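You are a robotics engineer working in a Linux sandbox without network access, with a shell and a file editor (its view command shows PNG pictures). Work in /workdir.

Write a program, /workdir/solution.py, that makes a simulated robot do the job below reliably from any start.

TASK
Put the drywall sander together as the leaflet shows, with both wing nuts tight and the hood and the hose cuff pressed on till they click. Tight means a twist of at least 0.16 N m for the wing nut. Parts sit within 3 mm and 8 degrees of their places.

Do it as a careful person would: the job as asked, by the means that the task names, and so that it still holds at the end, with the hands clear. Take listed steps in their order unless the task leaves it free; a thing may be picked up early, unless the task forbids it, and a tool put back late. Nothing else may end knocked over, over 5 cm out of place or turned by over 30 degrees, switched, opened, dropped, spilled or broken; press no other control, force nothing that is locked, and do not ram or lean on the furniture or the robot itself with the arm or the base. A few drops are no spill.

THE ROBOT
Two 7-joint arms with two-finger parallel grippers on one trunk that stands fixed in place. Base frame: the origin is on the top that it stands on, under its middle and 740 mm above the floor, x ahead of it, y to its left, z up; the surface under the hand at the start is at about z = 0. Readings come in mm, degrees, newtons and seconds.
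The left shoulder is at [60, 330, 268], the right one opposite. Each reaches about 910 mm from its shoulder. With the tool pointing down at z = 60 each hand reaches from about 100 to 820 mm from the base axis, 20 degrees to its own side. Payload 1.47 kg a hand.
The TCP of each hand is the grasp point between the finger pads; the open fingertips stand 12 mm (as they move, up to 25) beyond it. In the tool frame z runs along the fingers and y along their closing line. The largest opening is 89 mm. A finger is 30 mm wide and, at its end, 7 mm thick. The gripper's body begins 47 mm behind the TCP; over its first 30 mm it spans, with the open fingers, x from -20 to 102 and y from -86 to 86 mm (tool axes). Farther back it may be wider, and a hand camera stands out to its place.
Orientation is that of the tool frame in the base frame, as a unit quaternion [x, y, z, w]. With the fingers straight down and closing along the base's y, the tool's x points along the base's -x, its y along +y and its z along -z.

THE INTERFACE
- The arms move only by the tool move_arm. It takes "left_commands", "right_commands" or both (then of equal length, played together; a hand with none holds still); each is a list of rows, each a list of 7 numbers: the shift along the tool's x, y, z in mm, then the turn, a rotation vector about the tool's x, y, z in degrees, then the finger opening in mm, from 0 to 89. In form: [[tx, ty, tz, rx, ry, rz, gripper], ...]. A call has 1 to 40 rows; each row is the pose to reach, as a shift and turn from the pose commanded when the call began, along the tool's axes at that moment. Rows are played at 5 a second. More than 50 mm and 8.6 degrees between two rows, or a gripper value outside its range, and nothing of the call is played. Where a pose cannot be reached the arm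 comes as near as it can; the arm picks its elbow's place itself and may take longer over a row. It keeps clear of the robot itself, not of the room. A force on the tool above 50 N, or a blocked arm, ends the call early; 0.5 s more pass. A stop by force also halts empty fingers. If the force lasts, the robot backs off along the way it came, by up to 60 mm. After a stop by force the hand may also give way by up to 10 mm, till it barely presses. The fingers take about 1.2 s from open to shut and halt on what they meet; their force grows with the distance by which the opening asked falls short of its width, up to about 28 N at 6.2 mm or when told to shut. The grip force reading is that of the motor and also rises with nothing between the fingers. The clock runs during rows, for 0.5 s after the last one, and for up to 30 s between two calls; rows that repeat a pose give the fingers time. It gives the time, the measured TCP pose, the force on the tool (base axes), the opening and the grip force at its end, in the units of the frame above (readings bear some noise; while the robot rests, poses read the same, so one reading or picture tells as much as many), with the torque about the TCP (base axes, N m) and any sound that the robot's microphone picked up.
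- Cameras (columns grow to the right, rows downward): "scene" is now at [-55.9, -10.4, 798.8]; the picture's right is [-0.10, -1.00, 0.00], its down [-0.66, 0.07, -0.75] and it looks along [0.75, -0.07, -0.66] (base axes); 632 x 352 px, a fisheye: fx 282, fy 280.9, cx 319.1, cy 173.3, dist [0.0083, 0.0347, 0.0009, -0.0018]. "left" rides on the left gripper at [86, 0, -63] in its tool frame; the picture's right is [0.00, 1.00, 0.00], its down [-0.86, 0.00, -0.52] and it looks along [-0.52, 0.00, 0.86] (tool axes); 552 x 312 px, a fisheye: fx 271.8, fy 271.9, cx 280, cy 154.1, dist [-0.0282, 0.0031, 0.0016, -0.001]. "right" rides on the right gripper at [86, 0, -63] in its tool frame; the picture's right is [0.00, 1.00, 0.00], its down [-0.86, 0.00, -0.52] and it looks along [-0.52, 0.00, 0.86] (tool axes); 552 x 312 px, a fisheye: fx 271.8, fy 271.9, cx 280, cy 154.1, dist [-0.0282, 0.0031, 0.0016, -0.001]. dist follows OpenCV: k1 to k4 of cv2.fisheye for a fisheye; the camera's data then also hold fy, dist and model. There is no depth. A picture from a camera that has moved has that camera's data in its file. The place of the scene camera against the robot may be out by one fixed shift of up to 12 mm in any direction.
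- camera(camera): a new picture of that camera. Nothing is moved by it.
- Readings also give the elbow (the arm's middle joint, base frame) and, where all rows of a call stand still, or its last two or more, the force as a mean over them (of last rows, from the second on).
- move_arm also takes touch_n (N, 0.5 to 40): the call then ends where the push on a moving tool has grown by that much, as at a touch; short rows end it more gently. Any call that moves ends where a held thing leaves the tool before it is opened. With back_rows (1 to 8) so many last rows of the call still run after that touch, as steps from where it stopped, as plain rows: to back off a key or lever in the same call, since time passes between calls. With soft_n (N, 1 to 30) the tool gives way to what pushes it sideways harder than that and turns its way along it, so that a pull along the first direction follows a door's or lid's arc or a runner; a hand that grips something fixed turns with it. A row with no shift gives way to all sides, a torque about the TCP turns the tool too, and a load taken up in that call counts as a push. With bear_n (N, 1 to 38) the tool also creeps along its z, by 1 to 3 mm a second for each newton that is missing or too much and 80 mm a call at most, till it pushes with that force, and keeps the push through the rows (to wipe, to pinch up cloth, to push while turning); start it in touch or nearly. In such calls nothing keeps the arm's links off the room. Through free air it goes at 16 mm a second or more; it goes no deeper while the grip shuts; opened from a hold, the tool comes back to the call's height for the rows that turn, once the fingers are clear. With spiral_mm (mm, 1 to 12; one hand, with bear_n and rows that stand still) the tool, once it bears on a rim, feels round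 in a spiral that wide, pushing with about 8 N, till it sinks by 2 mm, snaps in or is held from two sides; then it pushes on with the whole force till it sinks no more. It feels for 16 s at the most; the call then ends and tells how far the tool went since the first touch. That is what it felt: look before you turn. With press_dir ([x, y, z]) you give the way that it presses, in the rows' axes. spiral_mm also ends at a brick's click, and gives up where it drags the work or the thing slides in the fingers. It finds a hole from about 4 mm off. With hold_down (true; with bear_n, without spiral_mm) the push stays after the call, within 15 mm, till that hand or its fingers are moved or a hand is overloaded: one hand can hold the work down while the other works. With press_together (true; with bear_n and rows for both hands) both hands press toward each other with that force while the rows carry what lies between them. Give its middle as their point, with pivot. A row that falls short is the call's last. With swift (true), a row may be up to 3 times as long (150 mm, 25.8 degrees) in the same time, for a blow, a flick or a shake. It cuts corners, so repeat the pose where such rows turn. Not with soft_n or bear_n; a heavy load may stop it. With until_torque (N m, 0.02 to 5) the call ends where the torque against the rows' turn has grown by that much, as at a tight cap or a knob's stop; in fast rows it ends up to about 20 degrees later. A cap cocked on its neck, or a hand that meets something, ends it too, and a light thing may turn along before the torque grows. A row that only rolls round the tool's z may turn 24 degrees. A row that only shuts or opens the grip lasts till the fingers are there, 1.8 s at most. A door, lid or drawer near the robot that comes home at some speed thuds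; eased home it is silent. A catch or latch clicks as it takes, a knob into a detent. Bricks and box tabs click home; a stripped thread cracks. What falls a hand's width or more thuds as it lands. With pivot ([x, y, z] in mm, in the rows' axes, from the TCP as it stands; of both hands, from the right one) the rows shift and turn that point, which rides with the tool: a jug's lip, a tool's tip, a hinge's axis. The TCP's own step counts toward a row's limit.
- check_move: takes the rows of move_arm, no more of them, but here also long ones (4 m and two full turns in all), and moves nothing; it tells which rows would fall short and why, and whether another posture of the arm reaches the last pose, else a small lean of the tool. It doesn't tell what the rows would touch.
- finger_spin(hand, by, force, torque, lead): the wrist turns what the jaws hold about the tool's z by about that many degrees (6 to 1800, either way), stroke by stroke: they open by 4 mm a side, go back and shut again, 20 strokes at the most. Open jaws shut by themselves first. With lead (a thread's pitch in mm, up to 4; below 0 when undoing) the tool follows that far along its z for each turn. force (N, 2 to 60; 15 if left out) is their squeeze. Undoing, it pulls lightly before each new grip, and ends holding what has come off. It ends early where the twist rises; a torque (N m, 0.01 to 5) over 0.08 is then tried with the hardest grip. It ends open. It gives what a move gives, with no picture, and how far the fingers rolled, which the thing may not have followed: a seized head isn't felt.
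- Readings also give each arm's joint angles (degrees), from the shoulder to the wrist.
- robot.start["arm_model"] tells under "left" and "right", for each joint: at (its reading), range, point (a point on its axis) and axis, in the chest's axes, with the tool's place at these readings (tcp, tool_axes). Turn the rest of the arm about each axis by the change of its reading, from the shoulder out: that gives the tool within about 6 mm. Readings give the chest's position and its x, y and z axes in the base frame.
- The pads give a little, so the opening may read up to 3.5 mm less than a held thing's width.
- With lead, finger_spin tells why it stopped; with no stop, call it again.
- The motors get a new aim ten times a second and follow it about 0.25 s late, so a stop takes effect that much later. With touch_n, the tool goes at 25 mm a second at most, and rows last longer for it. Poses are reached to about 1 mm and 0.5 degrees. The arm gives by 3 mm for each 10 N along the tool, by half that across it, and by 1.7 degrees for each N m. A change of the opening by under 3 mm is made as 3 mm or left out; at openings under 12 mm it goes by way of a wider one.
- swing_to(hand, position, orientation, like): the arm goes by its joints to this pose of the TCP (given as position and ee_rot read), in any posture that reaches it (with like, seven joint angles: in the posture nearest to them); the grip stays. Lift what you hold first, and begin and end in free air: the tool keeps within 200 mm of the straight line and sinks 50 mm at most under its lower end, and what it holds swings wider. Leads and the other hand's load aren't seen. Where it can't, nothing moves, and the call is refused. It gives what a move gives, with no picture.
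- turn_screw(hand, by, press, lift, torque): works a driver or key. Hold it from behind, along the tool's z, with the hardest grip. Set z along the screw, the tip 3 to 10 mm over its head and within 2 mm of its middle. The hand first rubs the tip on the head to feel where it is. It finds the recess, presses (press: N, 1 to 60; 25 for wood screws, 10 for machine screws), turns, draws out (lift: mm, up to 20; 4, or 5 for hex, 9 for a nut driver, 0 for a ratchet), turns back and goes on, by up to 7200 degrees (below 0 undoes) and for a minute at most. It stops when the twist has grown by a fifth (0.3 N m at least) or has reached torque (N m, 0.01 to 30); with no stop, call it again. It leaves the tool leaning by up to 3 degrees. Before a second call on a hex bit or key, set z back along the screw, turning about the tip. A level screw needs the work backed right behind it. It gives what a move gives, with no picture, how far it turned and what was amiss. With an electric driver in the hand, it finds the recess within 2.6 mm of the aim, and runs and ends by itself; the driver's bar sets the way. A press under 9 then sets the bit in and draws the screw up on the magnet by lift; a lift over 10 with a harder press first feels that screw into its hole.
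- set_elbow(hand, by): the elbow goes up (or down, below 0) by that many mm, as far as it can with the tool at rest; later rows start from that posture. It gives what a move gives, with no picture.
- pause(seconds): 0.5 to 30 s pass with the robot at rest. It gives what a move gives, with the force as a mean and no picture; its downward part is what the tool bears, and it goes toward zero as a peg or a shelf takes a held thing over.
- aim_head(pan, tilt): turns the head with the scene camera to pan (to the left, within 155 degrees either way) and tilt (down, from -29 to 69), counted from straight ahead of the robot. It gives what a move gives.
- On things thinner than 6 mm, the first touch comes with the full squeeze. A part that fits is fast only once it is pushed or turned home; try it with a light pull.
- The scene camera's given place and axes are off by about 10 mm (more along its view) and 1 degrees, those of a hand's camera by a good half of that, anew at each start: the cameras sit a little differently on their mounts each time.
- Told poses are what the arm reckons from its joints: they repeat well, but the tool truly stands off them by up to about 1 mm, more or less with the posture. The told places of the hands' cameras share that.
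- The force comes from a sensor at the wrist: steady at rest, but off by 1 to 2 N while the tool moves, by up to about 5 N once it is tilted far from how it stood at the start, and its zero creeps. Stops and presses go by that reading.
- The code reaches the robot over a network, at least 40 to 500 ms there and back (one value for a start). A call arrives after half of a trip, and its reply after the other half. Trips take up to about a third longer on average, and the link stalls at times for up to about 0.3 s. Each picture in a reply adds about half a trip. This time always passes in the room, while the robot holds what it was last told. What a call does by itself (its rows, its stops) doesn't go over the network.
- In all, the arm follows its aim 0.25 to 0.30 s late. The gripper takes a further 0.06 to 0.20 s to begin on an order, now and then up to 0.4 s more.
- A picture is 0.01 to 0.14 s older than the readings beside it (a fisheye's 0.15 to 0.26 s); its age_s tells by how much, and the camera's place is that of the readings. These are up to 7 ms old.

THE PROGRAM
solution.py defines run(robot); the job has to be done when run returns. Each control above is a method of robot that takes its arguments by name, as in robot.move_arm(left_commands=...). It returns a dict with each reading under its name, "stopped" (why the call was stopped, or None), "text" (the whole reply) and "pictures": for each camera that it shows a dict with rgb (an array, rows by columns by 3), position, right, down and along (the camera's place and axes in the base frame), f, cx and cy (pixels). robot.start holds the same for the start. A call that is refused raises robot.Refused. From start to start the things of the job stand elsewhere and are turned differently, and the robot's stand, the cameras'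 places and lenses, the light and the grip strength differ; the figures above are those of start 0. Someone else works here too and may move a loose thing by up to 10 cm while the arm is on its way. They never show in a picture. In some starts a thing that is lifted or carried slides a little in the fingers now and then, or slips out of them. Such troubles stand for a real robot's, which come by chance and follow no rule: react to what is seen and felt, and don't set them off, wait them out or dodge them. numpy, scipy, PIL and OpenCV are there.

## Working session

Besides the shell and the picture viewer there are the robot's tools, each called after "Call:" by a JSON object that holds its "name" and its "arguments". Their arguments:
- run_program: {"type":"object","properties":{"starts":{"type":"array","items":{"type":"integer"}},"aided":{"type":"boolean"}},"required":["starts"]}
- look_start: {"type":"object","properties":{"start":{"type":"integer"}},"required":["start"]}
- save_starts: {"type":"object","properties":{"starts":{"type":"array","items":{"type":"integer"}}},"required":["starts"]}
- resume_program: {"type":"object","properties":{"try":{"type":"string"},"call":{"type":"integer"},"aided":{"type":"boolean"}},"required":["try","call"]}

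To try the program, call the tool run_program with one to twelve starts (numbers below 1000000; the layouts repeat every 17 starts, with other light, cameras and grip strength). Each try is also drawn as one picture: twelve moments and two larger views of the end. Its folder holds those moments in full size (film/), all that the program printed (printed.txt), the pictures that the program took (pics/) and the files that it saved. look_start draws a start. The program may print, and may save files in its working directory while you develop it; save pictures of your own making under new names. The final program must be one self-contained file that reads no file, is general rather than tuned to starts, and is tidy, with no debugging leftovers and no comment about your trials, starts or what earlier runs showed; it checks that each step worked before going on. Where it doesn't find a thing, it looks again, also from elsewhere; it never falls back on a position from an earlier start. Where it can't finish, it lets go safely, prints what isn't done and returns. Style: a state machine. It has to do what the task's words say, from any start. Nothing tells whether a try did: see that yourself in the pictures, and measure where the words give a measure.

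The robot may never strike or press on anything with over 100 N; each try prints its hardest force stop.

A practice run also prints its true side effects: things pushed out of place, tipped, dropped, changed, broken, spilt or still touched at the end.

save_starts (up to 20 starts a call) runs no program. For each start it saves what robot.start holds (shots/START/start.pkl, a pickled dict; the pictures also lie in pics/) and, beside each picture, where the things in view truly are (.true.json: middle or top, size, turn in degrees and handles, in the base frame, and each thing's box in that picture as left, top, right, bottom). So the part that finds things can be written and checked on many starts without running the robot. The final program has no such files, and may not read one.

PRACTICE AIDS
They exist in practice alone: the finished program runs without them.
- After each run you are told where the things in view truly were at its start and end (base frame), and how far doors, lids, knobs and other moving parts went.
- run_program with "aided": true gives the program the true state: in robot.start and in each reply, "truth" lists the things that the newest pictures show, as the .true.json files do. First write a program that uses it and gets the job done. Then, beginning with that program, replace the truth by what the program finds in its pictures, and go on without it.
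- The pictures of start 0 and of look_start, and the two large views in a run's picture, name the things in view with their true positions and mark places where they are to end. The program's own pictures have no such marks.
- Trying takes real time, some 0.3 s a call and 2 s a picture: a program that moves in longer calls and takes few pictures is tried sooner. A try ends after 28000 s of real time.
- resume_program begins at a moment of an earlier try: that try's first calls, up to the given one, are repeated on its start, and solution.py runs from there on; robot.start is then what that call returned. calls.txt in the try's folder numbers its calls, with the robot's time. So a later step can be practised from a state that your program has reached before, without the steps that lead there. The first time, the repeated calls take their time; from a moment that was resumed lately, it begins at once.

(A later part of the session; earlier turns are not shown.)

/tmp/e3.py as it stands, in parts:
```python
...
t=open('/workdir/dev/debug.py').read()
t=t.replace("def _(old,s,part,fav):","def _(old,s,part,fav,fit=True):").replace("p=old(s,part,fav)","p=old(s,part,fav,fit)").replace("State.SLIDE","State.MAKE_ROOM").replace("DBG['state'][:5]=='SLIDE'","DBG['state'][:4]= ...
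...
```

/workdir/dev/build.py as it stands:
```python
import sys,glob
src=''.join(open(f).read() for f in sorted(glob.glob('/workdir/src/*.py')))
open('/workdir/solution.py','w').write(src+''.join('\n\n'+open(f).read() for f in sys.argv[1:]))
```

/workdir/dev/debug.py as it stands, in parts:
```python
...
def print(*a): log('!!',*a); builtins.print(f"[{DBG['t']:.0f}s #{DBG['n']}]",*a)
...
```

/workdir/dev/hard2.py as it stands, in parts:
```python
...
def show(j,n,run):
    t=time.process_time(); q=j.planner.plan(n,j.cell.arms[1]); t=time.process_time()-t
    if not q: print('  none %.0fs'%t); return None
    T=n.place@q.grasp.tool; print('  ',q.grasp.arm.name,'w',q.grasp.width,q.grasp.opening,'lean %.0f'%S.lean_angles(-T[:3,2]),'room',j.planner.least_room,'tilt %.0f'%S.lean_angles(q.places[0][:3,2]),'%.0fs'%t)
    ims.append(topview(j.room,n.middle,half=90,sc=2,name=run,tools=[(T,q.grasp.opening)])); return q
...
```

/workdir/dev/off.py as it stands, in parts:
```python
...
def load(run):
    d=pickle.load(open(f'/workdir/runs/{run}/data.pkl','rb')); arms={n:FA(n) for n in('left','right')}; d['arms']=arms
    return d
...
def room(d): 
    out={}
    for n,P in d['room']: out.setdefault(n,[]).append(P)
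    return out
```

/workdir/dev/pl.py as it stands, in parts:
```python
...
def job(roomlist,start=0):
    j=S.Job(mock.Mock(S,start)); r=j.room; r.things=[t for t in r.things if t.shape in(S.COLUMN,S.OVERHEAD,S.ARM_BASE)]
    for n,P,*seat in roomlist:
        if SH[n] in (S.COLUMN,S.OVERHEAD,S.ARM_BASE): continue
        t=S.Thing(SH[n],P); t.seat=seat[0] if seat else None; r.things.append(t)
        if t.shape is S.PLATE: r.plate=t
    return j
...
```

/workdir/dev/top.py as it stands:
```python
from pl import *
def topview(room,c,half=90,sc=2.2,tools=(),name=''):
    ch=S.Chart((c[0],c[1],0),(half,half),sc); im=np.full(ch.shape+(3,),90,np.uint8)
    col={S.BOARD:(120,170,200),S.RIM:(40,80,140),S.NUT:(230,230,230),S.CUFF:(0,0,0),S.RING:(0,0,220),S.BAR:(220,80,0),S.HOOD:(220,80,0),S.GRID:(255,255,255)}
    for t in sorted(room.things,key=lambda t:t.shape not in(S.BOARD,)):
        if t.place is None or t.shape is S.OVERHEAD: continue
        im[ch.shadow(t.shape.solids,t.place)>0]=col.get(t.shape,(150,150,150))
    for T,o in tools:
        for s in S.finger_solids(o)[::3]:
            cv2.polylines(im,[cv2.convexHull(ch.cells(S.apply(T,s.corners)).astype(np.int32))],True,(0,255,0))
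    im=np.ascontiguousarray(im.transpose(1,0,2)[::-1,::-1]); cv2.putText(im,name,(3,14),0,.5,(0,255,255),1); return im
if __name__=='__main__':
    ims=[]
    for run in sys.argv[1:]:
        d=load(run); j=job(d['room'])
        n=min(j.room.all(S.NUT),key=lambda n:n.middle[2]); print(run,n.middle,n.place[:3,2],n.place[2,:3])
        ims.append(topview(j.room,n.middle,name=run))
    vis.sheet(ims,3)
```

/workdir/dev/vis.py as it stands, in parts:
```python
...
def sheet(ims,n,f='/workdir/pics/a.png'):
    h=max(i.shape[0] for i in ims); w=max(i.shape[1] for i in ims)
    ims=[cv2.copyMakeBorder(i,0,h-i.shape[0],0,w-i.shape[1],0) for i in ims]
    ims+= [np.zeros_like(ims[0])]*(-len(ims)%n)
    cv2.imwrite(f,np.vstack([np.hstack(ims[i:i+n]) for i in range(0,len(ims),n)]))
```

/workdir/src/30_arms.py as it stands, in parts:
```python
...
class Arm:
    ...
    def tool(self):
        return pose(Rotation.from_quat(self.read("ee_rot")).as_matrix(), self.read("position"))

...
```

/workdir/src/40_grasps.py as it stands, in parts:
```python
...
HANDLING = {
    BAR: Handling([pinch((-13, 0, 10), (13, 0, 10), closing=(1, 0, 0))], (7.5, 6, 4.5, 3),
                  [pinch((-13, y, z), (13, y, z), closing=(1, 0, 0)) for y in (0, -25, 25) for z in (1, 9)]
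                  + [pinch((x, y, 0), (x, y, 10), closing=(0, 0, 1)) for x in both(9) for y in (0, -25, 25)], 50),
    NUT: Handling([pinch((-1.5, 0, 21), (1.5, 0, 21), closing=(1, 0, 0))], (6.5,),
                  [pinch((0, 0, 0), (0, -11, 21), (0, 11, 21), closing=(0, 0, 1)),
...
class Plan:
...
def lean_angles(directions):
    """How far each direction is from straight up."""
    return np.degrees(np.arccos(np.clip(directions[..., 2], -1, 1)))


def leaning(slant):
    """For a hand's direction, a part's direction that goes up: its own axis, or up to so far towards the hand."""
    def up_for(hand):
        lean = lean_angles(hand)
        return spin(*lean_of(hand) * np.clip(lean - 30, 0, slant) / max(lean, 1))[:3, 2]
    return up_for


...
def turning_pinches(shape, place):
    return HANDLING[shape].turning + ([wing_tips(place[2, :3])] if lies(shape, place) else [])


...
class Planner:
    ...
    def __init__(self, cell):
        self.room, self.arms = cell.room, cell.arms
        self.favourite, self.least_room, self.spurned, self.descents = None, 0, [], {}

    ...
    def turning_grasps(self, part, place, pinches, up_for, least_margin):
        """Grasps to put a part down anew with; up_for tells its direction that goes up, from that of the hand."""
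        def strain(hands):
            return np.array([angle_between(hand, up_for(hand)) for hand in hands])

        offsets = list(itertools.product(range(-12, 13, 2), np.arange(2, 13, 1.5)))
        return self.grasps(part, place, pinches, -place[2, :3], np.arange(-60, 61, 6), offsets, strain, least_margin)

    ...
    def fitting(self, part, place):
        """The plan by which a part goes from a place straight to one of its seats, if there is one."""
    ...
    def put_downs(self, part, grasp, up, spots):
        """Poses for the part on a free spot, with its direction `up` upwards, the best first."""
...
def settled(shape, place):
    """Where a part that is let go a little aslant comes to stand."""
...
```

```bash
cd /workdir; for s in 7 2; do echo == $s; grep -v -e 'mount' -e confirm -e check: -e 'blocked' -e '] PICK' -e '] RESTAGE' -e stopped runs/044_start$s/log.txt | cut -c1-150 | sed 's/ c[0-9]* / /' | awk '!(/plan/ && last~/RESTAGE|lower|surveyed|RECOVER/){print} {last=$0}' | head -110 ; done
```

```text
== 7
[101s #76] surveyed; missing [] boards 2
[127s #83] measured r wing nut [ 128.6 -469.9    9.3] yaw 10.8 tilt 84 err [-1.4 -0.9  0.3] true yaw -174.0 tilt 82 match 0.84
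[127s #83] plan none wing nut 2s
[127s #83] MAKE_ROOM
[146s #90]     feel [ 360.8 -422.9   30.3] touch goal [ 360.3 -422.8   27.8] F [-0.1 -0.1  0.2]
[150s #92]        [ 401.  -418.7   32. ] [-0.4  0.  -0.3] None
[153s #94]   slid [39.7  4.6  0. ]
[192s #128] surveyed; missing [] boards 2
[214s #136] measured r wing nut [ 130.2 -470.6    7.9] yaw 38.6 tilt 95 err [-0.8 -1.6  0.9] true yaw -156.0 tilt 90 match 0.89
[214s #136] plan r places 3 w 38/54 lean 18 tool [-19.    6.3   9.3] [ 344.7 -314.8   14.7] tilt 95 room 2.5 2s
[219s #137]     grip 54 -> 54.1 z 164.5 164.4 F [-0.2  0.   0. ]
[226s #141]     feel [ 130.2 -470.6   25.7] touch goal [ 130.3 -471.    19.9] F [-0.4 -0.2  0.4]
[230s #143]     grip 28 -> 27.5 z 27.9 28.7 F [-0.9 -0.8  2.4]
[231s #144]     grip 0 -> 13.9 z 28.7 29.1 F [ 0.   0.  -0.1]
[232s #145]   take width 13.9
[232s #145] !! pick: the wing nut lies askew in the fingers
[232s #145] RECOVER
[242s #149]     lower [ 354.3 -318.4   34.9] touch exp z 35.0 F 4 w 13.9
[256s #159] measured r wing nut [ 232.1 -425.    13.4] yaw 128.2 tilt 91 err [ 0.1 -2.   0.4] true yaw -49.0 tilt 90 match 0.86
[256s #159] plan r places 3 w 21/37 lean 12 tool [-21.   -2.1  10.5] [ 296.2 -462.8   13.5] tilt 90 room 2.5 1s
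[260s #160]     grip 37 -> 36.7 z 113.6 113.4 F [-0.3 -0.2 -0.1]
[272s #164]     feel [ 234.7 -428.3   33.3] touch goal [ 234.6 -428.3   27.3] F [0.1 0.1 0.7]
[274s #166]     grip 11 -> 21.2 z 34.1 34.1 F [0.2 0.3 0.1]
[275s #167]   take width 21.2
[288s #173]     lower [ 301.  -453.6   35.3] touch exp z 34.5 F 4 w 21.2
[299s #183] measured r wing nut [ 302.4 -455.6   13.4] yaw 177.6 tilt 92 err [-0.6 -1.6  0.4] true yaw -10.0 tilt 90 match 0.81
[299s #183] plan r places 3 w 21/37 lean 12 tool [-21.4   2.2  10.4] [ 299.9 -442.1   13.5] tilt 90 room 2.5 1s
[302s #184]     grip 37 -> 36.7 z 113.3 113.2 F [0.2 0.  0. ]
[311s #188]     feel [ 306.6 -455.6   34.1] touch goal [ 306.6 -455.5   27.7] F [-0.2  0.   0.5]
[314s #190]     grip 11 -> 21.2 z 34.8 34.8 F [-0.3  0.2 -0.2]
[315s #191]   take width 21.2
[325s #194]     lower [ 300.3 -452.3   35.9] touch exp z 35.1 F 4 w 21.2
[336s #204] measured r wing nut [ 300.5 -453.6   13.5] yaw 155.4 tilt 94 err [-0.5 -1.6  0.5] true yaw -10.0 tilt 90 match 0.72
[336s #204] plan r places 3 w 21/37 lean 7 tool [-20.3  -3.4  10.5] [ 303.3 -461.5   13.5] tilt 90 room 2.5 1s
[340s #205]     grip 37 -> 36.7 z 113.4 113.3 F [-0.2 -0.2 -0.2]
[349s #209]     feel [ 302.3 -455.8   33.6] touch goal [ 302.3 -455.3   27.1] F [-0.9  0.2  0.9]
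[351s #211]     grip 11 -> 21.2 z 34.6 34.5 F [-0.1  0.   0. ]
[352s #212]   take width 21.2
[361s #215]     lower [ 301.3 -450.7   35.8] touch exp z 34.4 F 4 w 20.7
[372s #225] measured r wing nut [ 300.2 -452.5   13.4] yaw -144.4 tilt 92 err [ 0.2 -1.5  0.4] true yaw 30.0 tilt 90 match 0.77
[372s #225] plan r places 3 w 21/37 lean 12 tool [-21.2   2.3  10.5] [ 299.9 -442.1   13.5] tilt 90 room 2.5 1s
[376s #226]     grip 37 -> 37.6 z 112.6 112.6 F [-0.5  0.   0.1]
[385s #230]     feel [ 303.1 -450.3   33.7] touch goal [ 303.5 -449.9   27.6] F [-0.4 -0.3  0.5]
[388s #232]     grip 11 -> 21.2 z 34.7 34.6 F [-0.3 -0.3 -0.1]
[389s #233]   take width 21.2
[402s #237]     lower [ 301.3 -452.7   34.9] touch exp z 34.7 F 4 w 21.2
[414s #247] measured r wing nut [ 300.  -453.6   13.5] yaw 160.1 tilt 93 err [ 0.  -1.6  0.5] true yaw -10.0 tilt 90 match 0.74
[414s #247] plan r places 3 w 21/37 lean 12 tool [-21.6  -1.7  10.4] [ 296.2 -462.8   13.5] tilt 90 room 2.5 1s
[417s #248]     grip 37 -> 36.7 z 112.5 112.4 F [-0.3 -0.1 -0.3]
[426s #252]     feel [ 303.6 -455.2   34.1] touch goal [ 304.  -455.2   27.9] F [-0.4 -0.1  0.3]
[428s #254]     grip 11 -> 20.7 z 35.2 35.2 F [-0.2 -0.1  0.2]
[430s #255]   take width 20.7
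[440s #258]     lower [ 300.5 -453.    35.7] touch exp z 35.5 F 4 w 20.7
[453s #271] measured r wing nut [ 300.7 -454.5   13.4] yaw 176.7 tilt 92 err [-0.3 -1.5  0.4] true yaw -10.0 tilt 90 match 0.79
[453s #271] plan r places 3 w 21/37 lean 12 tool [-21.3   2.2  10.4] [ 299.9 -442.1   13.5] tilt 90 room 2.5 1s
[457s #272]     grip 37 -> 36.7 z 113.8 113.6 F [-0.4 -0.1 -0.2]
[465s #276]     feel [ 304.6 -455.    33.9] touch goal [ 304.9 -454.5   27.7] F [-0.5 -0.1  0.4]
[468s #278]     grip 11 -> 21.2 z 34.8 34.9 F [-0.5 -0.3 -0.2]
[469s #279]   take width 21.2
[479s #282]     lower [ 300.7 -452.6   35.6] touch exp z 35.1 F 4 w 21.2
[490s #292] measured r wing nut [ 301.  -453.5   13.5] yaw 170.0 tilt 90 err [-0.  -1.5  0.5] true yaw -10.0 tilt 90 match 0.72
[490s #292] plan r places 3 w 21/37 lean 12 tool [-20.8  -1.8  10.5] [ 303.3 -461.5   13.5] tilt 90 room 2.5 1s
[494s #293]     grip 37 -> 37.6 z 113.1 113.0 F [-0.2 -0.2 -0.3]
[502s #297]     feel [ 305.2 -454.7   33. ] touch goal [ 305.1 -454.2   27.1] F [-0.4 -0.3  0.3]
[505s #299]     grip 11 -> 20.7 z 34.3 34.2 F [-0.5 -0.1 -0.2]
[507s #300]   take width 11.6
[507s #300] !! pick: the wing nut slipped out of the fingers
[507s #300] RECOVER
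[515s #308] SEEK [ 304.4 -453.8  160.3] ['wing nut [ 296.1 -453.8   13.6] yaw -11.6 tilt 90 err [-0.9 -0.8  0.6] true yaw 168.0 tilt 90']
[515s #308] plan r places 3 w 21/37 lean 0 tool [-17.1   4.9  10.5] [ 303.3 -443.3   13.5] tilt 90 room 2.5 1s
[530s #321] measured r wing nut [ 296.  -454.4   13.6] yaw -15.0 tilt 89 err [-1.  -1.4  0.6] true yaw 168.0 tilt 90 match 0.85
[530s #321] plan r places 3 w 21/37 lean 1 tool [-17.2   4.8  10.5] [ 303.3 -443.3   13.5] tilt 90 room 2.5 1s
[534s #322]     grip 37 -> 37.2 z 113.7 113.6 F [-0.3  0.  -0.3]
[544s #326]     feel [ 296.  -455.    30.7] touch goal [ 296.  -454.2   24.7] F [-0.7 -0.4  0.4]
[546s #328]     grip 11 -> 21.2 z 31.6 31.6 F [-0.3 -0.3 -0.5]
[547s #329]   take width 21.2
[556s #335]     lower [ 302.7 -455.3   34.6] touch exp z 30.7 F 4 w 21.2
[579s #351] measured l wing nut [ 301.4 -453.8   13.5] yaw 143.0 tilt 92 err [ 1.4 -0.8  0.5] true yaw -29.0 tilt 90 match 0.73
[579s #351] plan r places 3 w 21/37 lean 12 tool [-21.5  -1.9  10.4] [ 296.2 -462.8   13.5] tilt 90 room 2.5 1s
[590s #354]     grip 37 -> 37.2 z 305.6 305.5 F [-0.5 -0.2 -0.4]
[598s #358]     feel [ 305.9 -456.9   33.8] touch goal [ 304.7 -456.6   27.8] F [-0.4 -0.1  0.6]
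[600s #360]     grip 11 -> 21.2 z 35.0 34.9 F [-0.3 -0.2 -0.5]
[601s #361]   take width 21.2
[611s #364]     lower [ 298.7 -452.7   36.6] touch exp z 35.6 F 4 w 21.2
[621s #374] measured r wing nut [ 296.4 -453.8   13.4] yaw -14.7 tilt 91 err [-0.6 -1.8  0.4] true yaw 170.0 tilt 90 match 0.87
[621s #374] plan r places 3 w 21/37 lean 1 tool [-17.5  -5.2  10.5] [ 296.2 -462.8   13.5] tilt 90 room 2.5 2s
[626s #375]     grip 37 -> 37.2 z 112.6 112.5 F [-0.3 -0.3 -0.4]
[634s #379]     feel [ 296.4 -453.3   31. ] touch goal [ 296.4 -453.4   24.9] F [-0.2 -0.6  0.1]
[637s #381]     grip 11 -> 20.7 z 32.2 32.1 F [-0.4 -0.7 -0.4]
[638s #382]   take width 20.7
[644s #385]     lower [ 303.5 -453.4   34.6] touch exp z 31.5 F 4 w 20.7
[648s #388] !! restage: the wing nut does not come to stand as it should
[648s #388] RECOVER
[664s #400] measured r wing nut [ 301.  -455.6   13.5] yaw -174.0 tilt 95 err [-0.  -2.6  0.5] true yaw -10.0 tilt 90 match 0.85
[664s #400] plan r places 3 w 21/37 lean 5 tool [-18.4   5.1  10.4] [ 287.5 -452.4   13.5] tilt 90 room 2.5 1s
[667s #401]     grip 37 -> 37.6 z 113.5 113.4 F [-0.4 -0.5 -0.5]
[678s #405]     feel [ 301.1 -454.4   32.2] touch goal [ 301.2 -454.1   25.8] F [ 0.  -0.5  0.1]
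[680s #407]     grip 11 -> 21.6 z 33.3 33.4 F [-0.5 -0.3 -0.5]
[682s #408]   take width 21.6
[696s #416]     lower [ 297.5 -446.9   34.4] touch exp z 32.6 F 4 w 21.6
[700s #419] !! restage: the wing nut does not come to stand as it should
[700s #419] !! not done: wing nut, wing nut
[705s #422] !! cpu 68 swings 19 slid
== 2
[97s #69] surveyed; missing [] boards 2
[124s #86] SEEK [ 177.1 -320.5    8.1] ['hose cuff [ 319.2 -332.4   25.8] yaw -154.1 tilt 94 err [ 0.2 -0.4 -0.2] true yaw -32.0 tilt 94']
[124s #86] measured r wing nut [ 177.1 -320.5    8.1] yaw 70.6 tilt 86 err [ 0.1 -0.5  0.1] true yaw -118.0 tilt 83 match 1.0
[124s #86] plan none wing nut 1s
[124s #86] MAKE_ROOM
[136s #90]     feel [ 411.2 -292.9   30.8] touch goal [ 411.4 -293.1   27.8] F [0.1 0.  0.2]
[141s #92]        [ 450.8 -289.4   32.5] [-1.7 -0.1  0.6] None
[143s #94]   slid [39.9  2.4  0. ]
[187s #128] surveyed; missing [] boards 2
[222s #140] measured r wing nut [ 178.1 -320.2    7.5] yaw 91.7 tilt 93 err [ 0.1 -1.2  0.5] true yaw -100.0 tilt 90 match 0.85
[222s #140] plan r places 3 w 38/54 lean 30 tool [-20.6   6.2  14.7] [ 262.9 -347.5   14.1] tilt 93 room 2.5 2s
[226s #141]     grip 54 -> 53.7 z 94.9 94.8 F [ 0.  -0.5  0.1]
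[239s #146]     feel [ 184.2 -320.7   27. ] touch goal [ 183.4 -321.1   20.9] F [-0.5 -0.7  0.6]
[243s #148]     grip 28 -> 27.9 z 28.9 30.4 F [ 0.  -0.9  0.7]
[244s #149]     grip 0 -> 14.3 z 30.4 31.5 F [-0.2 -1.7  3.2]
[246s #150]   take width 14.3
[246s #150] !! pick: the wing nut lies askew in the fingers
[246s #150] RECOVER
[255s #154]     lower [ 281.1 -352.7   37.7] touch exp z 37.5 F 4 w 14.3
[270s #164] measured r wing nut [ 266.2 -331.6   16.5] yaw 9.1 tilt 0 err [ 0.2 -0.6 -0.5] true yaw -170.0 tilt 0 match 0.68
[270s #164] plan l seats 8 w 3/19 lean 0 tool [ 0.  0. 39.] room 2.5 0s
[288s #175] measured l wing nut [ 265.  -329.9   16.5] yaw 9.3 tilt 0 err [-1.   1.1 -0.5] true yaw -170.0 tilt 0 match 0.7
[288s #175] plan l seats 8 w 3/19 lean 0 tool [ 0.  0. 39.] room 2.5 0s
[288s #175] !! STANDS [ 265.  -329.9   16.5]
[292s #176] plan l places 3 w 21/28 lean 12 tool [-18.3  12.9  10.5] [ 300.1 -279.    13.5] tilt 90 room 2.5 2s
[299s #182] measured l wing nut [ 249.8 -281.2   13.5] yaw -68.9 tilt 91 err [-0.2  0.8  0.5] true yaw 110.0 tilt 90 match 0.66
[299s #182] plan l places 3 w 21/28 lean 6 tool [-15.1  16.5  10.5] [ 299.4 -280.1   13.7] tilt 91 room 2.5 2s
[304s #183]     grip 28 -> 27.9 z 113.4 113.3 F [ 0.2 -0.2  0.1]
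[312s #187]     feel [ 252.8 -291.8   31.3] touch goal [ 252.9 -291.7   26.8] F [0.3 0.1 1. ]
[316s #189]     grip 11 -> 16.5 z 31.3 31.8 F [ 0.3 -0.3  0.4]
[317s #190]     grip 0 -> 16.5 z 31.8 31.8 F [-0.1  0.1  0.3]
[318s #191]   take width 16.5
[318s #191] !! pick: the wing nut lies askew in the fingers
[318s #191] RECOVER
[328s #195]     lower [ 284.5 -281.9   31.7] touch exp z 31.7 F 4 w 16.5
[341s #205] measured l wing nut [ 288.  -271.8   13.6] yaw -91.0 tilt 93 err [0.  1.2 0.6] true yaw 80.0 tilt 90 match 0.85
[341s #205] plan l places 3 w 21/37 lean 3 tool [-17.6   5.8  10.4] [ 283.1 -266.8   13.5] tilt 90 room 2.5 2s
[346s #206]     grip 37 -> 37.2 z 112.9 112.6 F [ 0.3 -0.1  0.1]
[353s #210]     feel [ 287.5 -271.3   30. ] touch goal [ 287.2 -271.6   25.3] F [0.1 0.3 1.4]
[356s #212]     grip 11 -> 21.1 z 31.1 31.1 F [0.5 0.  0.3]
[358s #213]   take width 21.1
[367s #216]     lower [ 294.4 -269.8   33.2] touch exp z 30.2 F 4 w 21.1
[379s #226] measured l wing nut [ 293.8 -271.2   13.5] yaw -145.8 tilt 94 err [-0.2  0.8  0.5] true yaw 50.0 tilt 90 match 0.87
[379s #226] plan l places 3 w 21/37 lean 4 tool [-18.4  -5.   10.5] [ 299.2 -280.3   13.5] tilt 90 room 2.5 2s
[384s #227]     grip 37 -> 37.6 z 112.9 113.1 F [ 0.4 -0.4  0.3]
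[392s #231]     feel [ 296.3 -273.7   30.3] touch goal [ 294.9 -272.1   25.7] F [-0.3  0.5  1.9]
[394s #233]     grip 11 -> 21.1 z 30.5 30.7 F [ 0.7 -0.2  0.6]
[396s #234]   take width 21.1
[406s #237]     lower [ 294.5 -270.4   33.1] touch exp z 30.3 F 4 w 21.1
[417s #247] measured l wing nut [ 295.2 -271.2   13.6] yaw -127.4 tilt 91 err [0.2 0.8 0.6] true yaw 51.0 tilt 90 match 0.81
[417s #247] plan l places 1 w 38/49 lean 0 tool [-15.9   5.4  13.8] [ 293.3 -269.6    9.3] tilt 26 room 2.5 1s
[420s #248]     grip 49 -> 48.8 z 113.5 113.3 F [ 0.2 -0.2  0.3]
[431s #252]     feel [ 292.2 -269.4   28. ] touch goal [ 292.4 -269.    23.1] F [0.  0.  1.1]
[434s #254]     grip 28 -> 37.2 z 29.3 29.6 F [0.3 0.  0.4]
[436s #255]   take width 37.2
[444s #258]     lower [ 298.  -262.4   30. ] touch exp z 28.5 F 4 w 37.2
[456s #268] measured l wing nut [ 293.6 -274.    16.5] yaw -104.8 tilt 0 err [-0.4  1.  -0.5] true yaw 76.0 tilt 0 match 0.69
[456s #268] plan l seats 8 w 3/19 lean 0 tool [ 0.  0. 39.] room 2.5 0s
[456s #268] !! STANDS [ 293.6 -274.    16.5]
[459s #269] !! the sander is assembled
[466s #271] !! cpu 51 swings 9 slid
```

```bash
cd /workdir && export OMP_NUM_THREADS=1 && python3 dev/build.py && cd dev && cat > t2.py <<'E'
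from top import *
import itertools
ims=[]
def why(run,n):
    d=load(run); p=min(d['plans'],key=lambda p:abs(p['n']-n)); j=job(p['room']); P=j.planner
    part=[t for t in j.room.things if t.shape.name==p['room'][p['part']][0] and t.place is not None and np.allclose(t.place,p['room'][p['part']][1])][0]
    P.least_room=2.5; P.favourite=j.cell.arms[1]; up_for=S.leaning(S.HANDLING[part.shape].slant)
    spots=P.spots(part,part.middle); print(run,n,part.middle,'up',part.place[2,:3].round(2).tolist(),'spots',np.array(spots)[:5,:2].round().tolist())
    k=0; T=[]
    for g in itertools.islice(P.turning_grasps(part,part.place,S.turning_pinches(part.shape,part.place),up_for,2.4),400):
        pl=P.put_downs(part,g,up_for(-g.tool[:3,2]),spots); k+=1
        if k%10==1 or pl and len(T)<3: print('  ',k,g.arm.name,g.width,g.tool[:3,3],'lean %.0f'%S.lean_angles(-(part.place@g.tool)[:3,2]),len(pl),[bool(P.fitting(part,S.settled(part.shape,x))) for x in pl[:4]])
        if pl: T.append((part.place@g.tool,g.opening))
        if k>70: break
    print('  n',k,'descents',len(P.descents))
    ims.append(topview(j.room,part.middle,half=170,sc=1.3,name=run,tools=T[:1]))
for a in sys.argv[1:]: why(a.split(':')[0],int(a.split(':')[1]))
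vis.sheet(ims,3)
E
python3 t2.py 044_start7:183 044_start7:321 044_start2:226
```

```text
044_start7 183 [ 302.4 -455.6   13.4] up [-0.96, 0.29, -0.04] spots [[241.0, -410.0], [298.0, -452.0], [210.0, -364.0], [224.0, -463.0], [333.0, -346.0]]
   1 right 21.0 [-19.7   3.8  10.5] lean 6 0 []
   11 right 21.0 [-17.1   7.3  10.4] lean 2 0 []
  n 18 descents 6
044_start7 321 [ 296.  -454.4   13.6] up [-0.96, 0.27, 0.01] spots [[241.0, -410.0], [298.0, -452.0], [210.0, -364.0], [224.0, -463.0], [333.0, -346.0]]
   1 right 21.0 [-17.2   4.8  10.5] lean 1 0 []
   11 right 21.0 [-18.3   3.1  10.5] lean 1 0 []
  n 16 descents 6
044_start2 226 [ 293.8 -271.2   13.5] up [-0.96, -0.26, -0.07] spots [[291.0, -274.0], [420.0, -312.0], [262.0, -226.0], [298.0, -348.0], [359.0, -192.0]]
   1 right 37.6 [-17.4  -4.7   4.8] lean 6 0 []
   11 left 21.0 [-20.3  -3.4  10.5] lean 7 0 []
  n 12 descents 12
```

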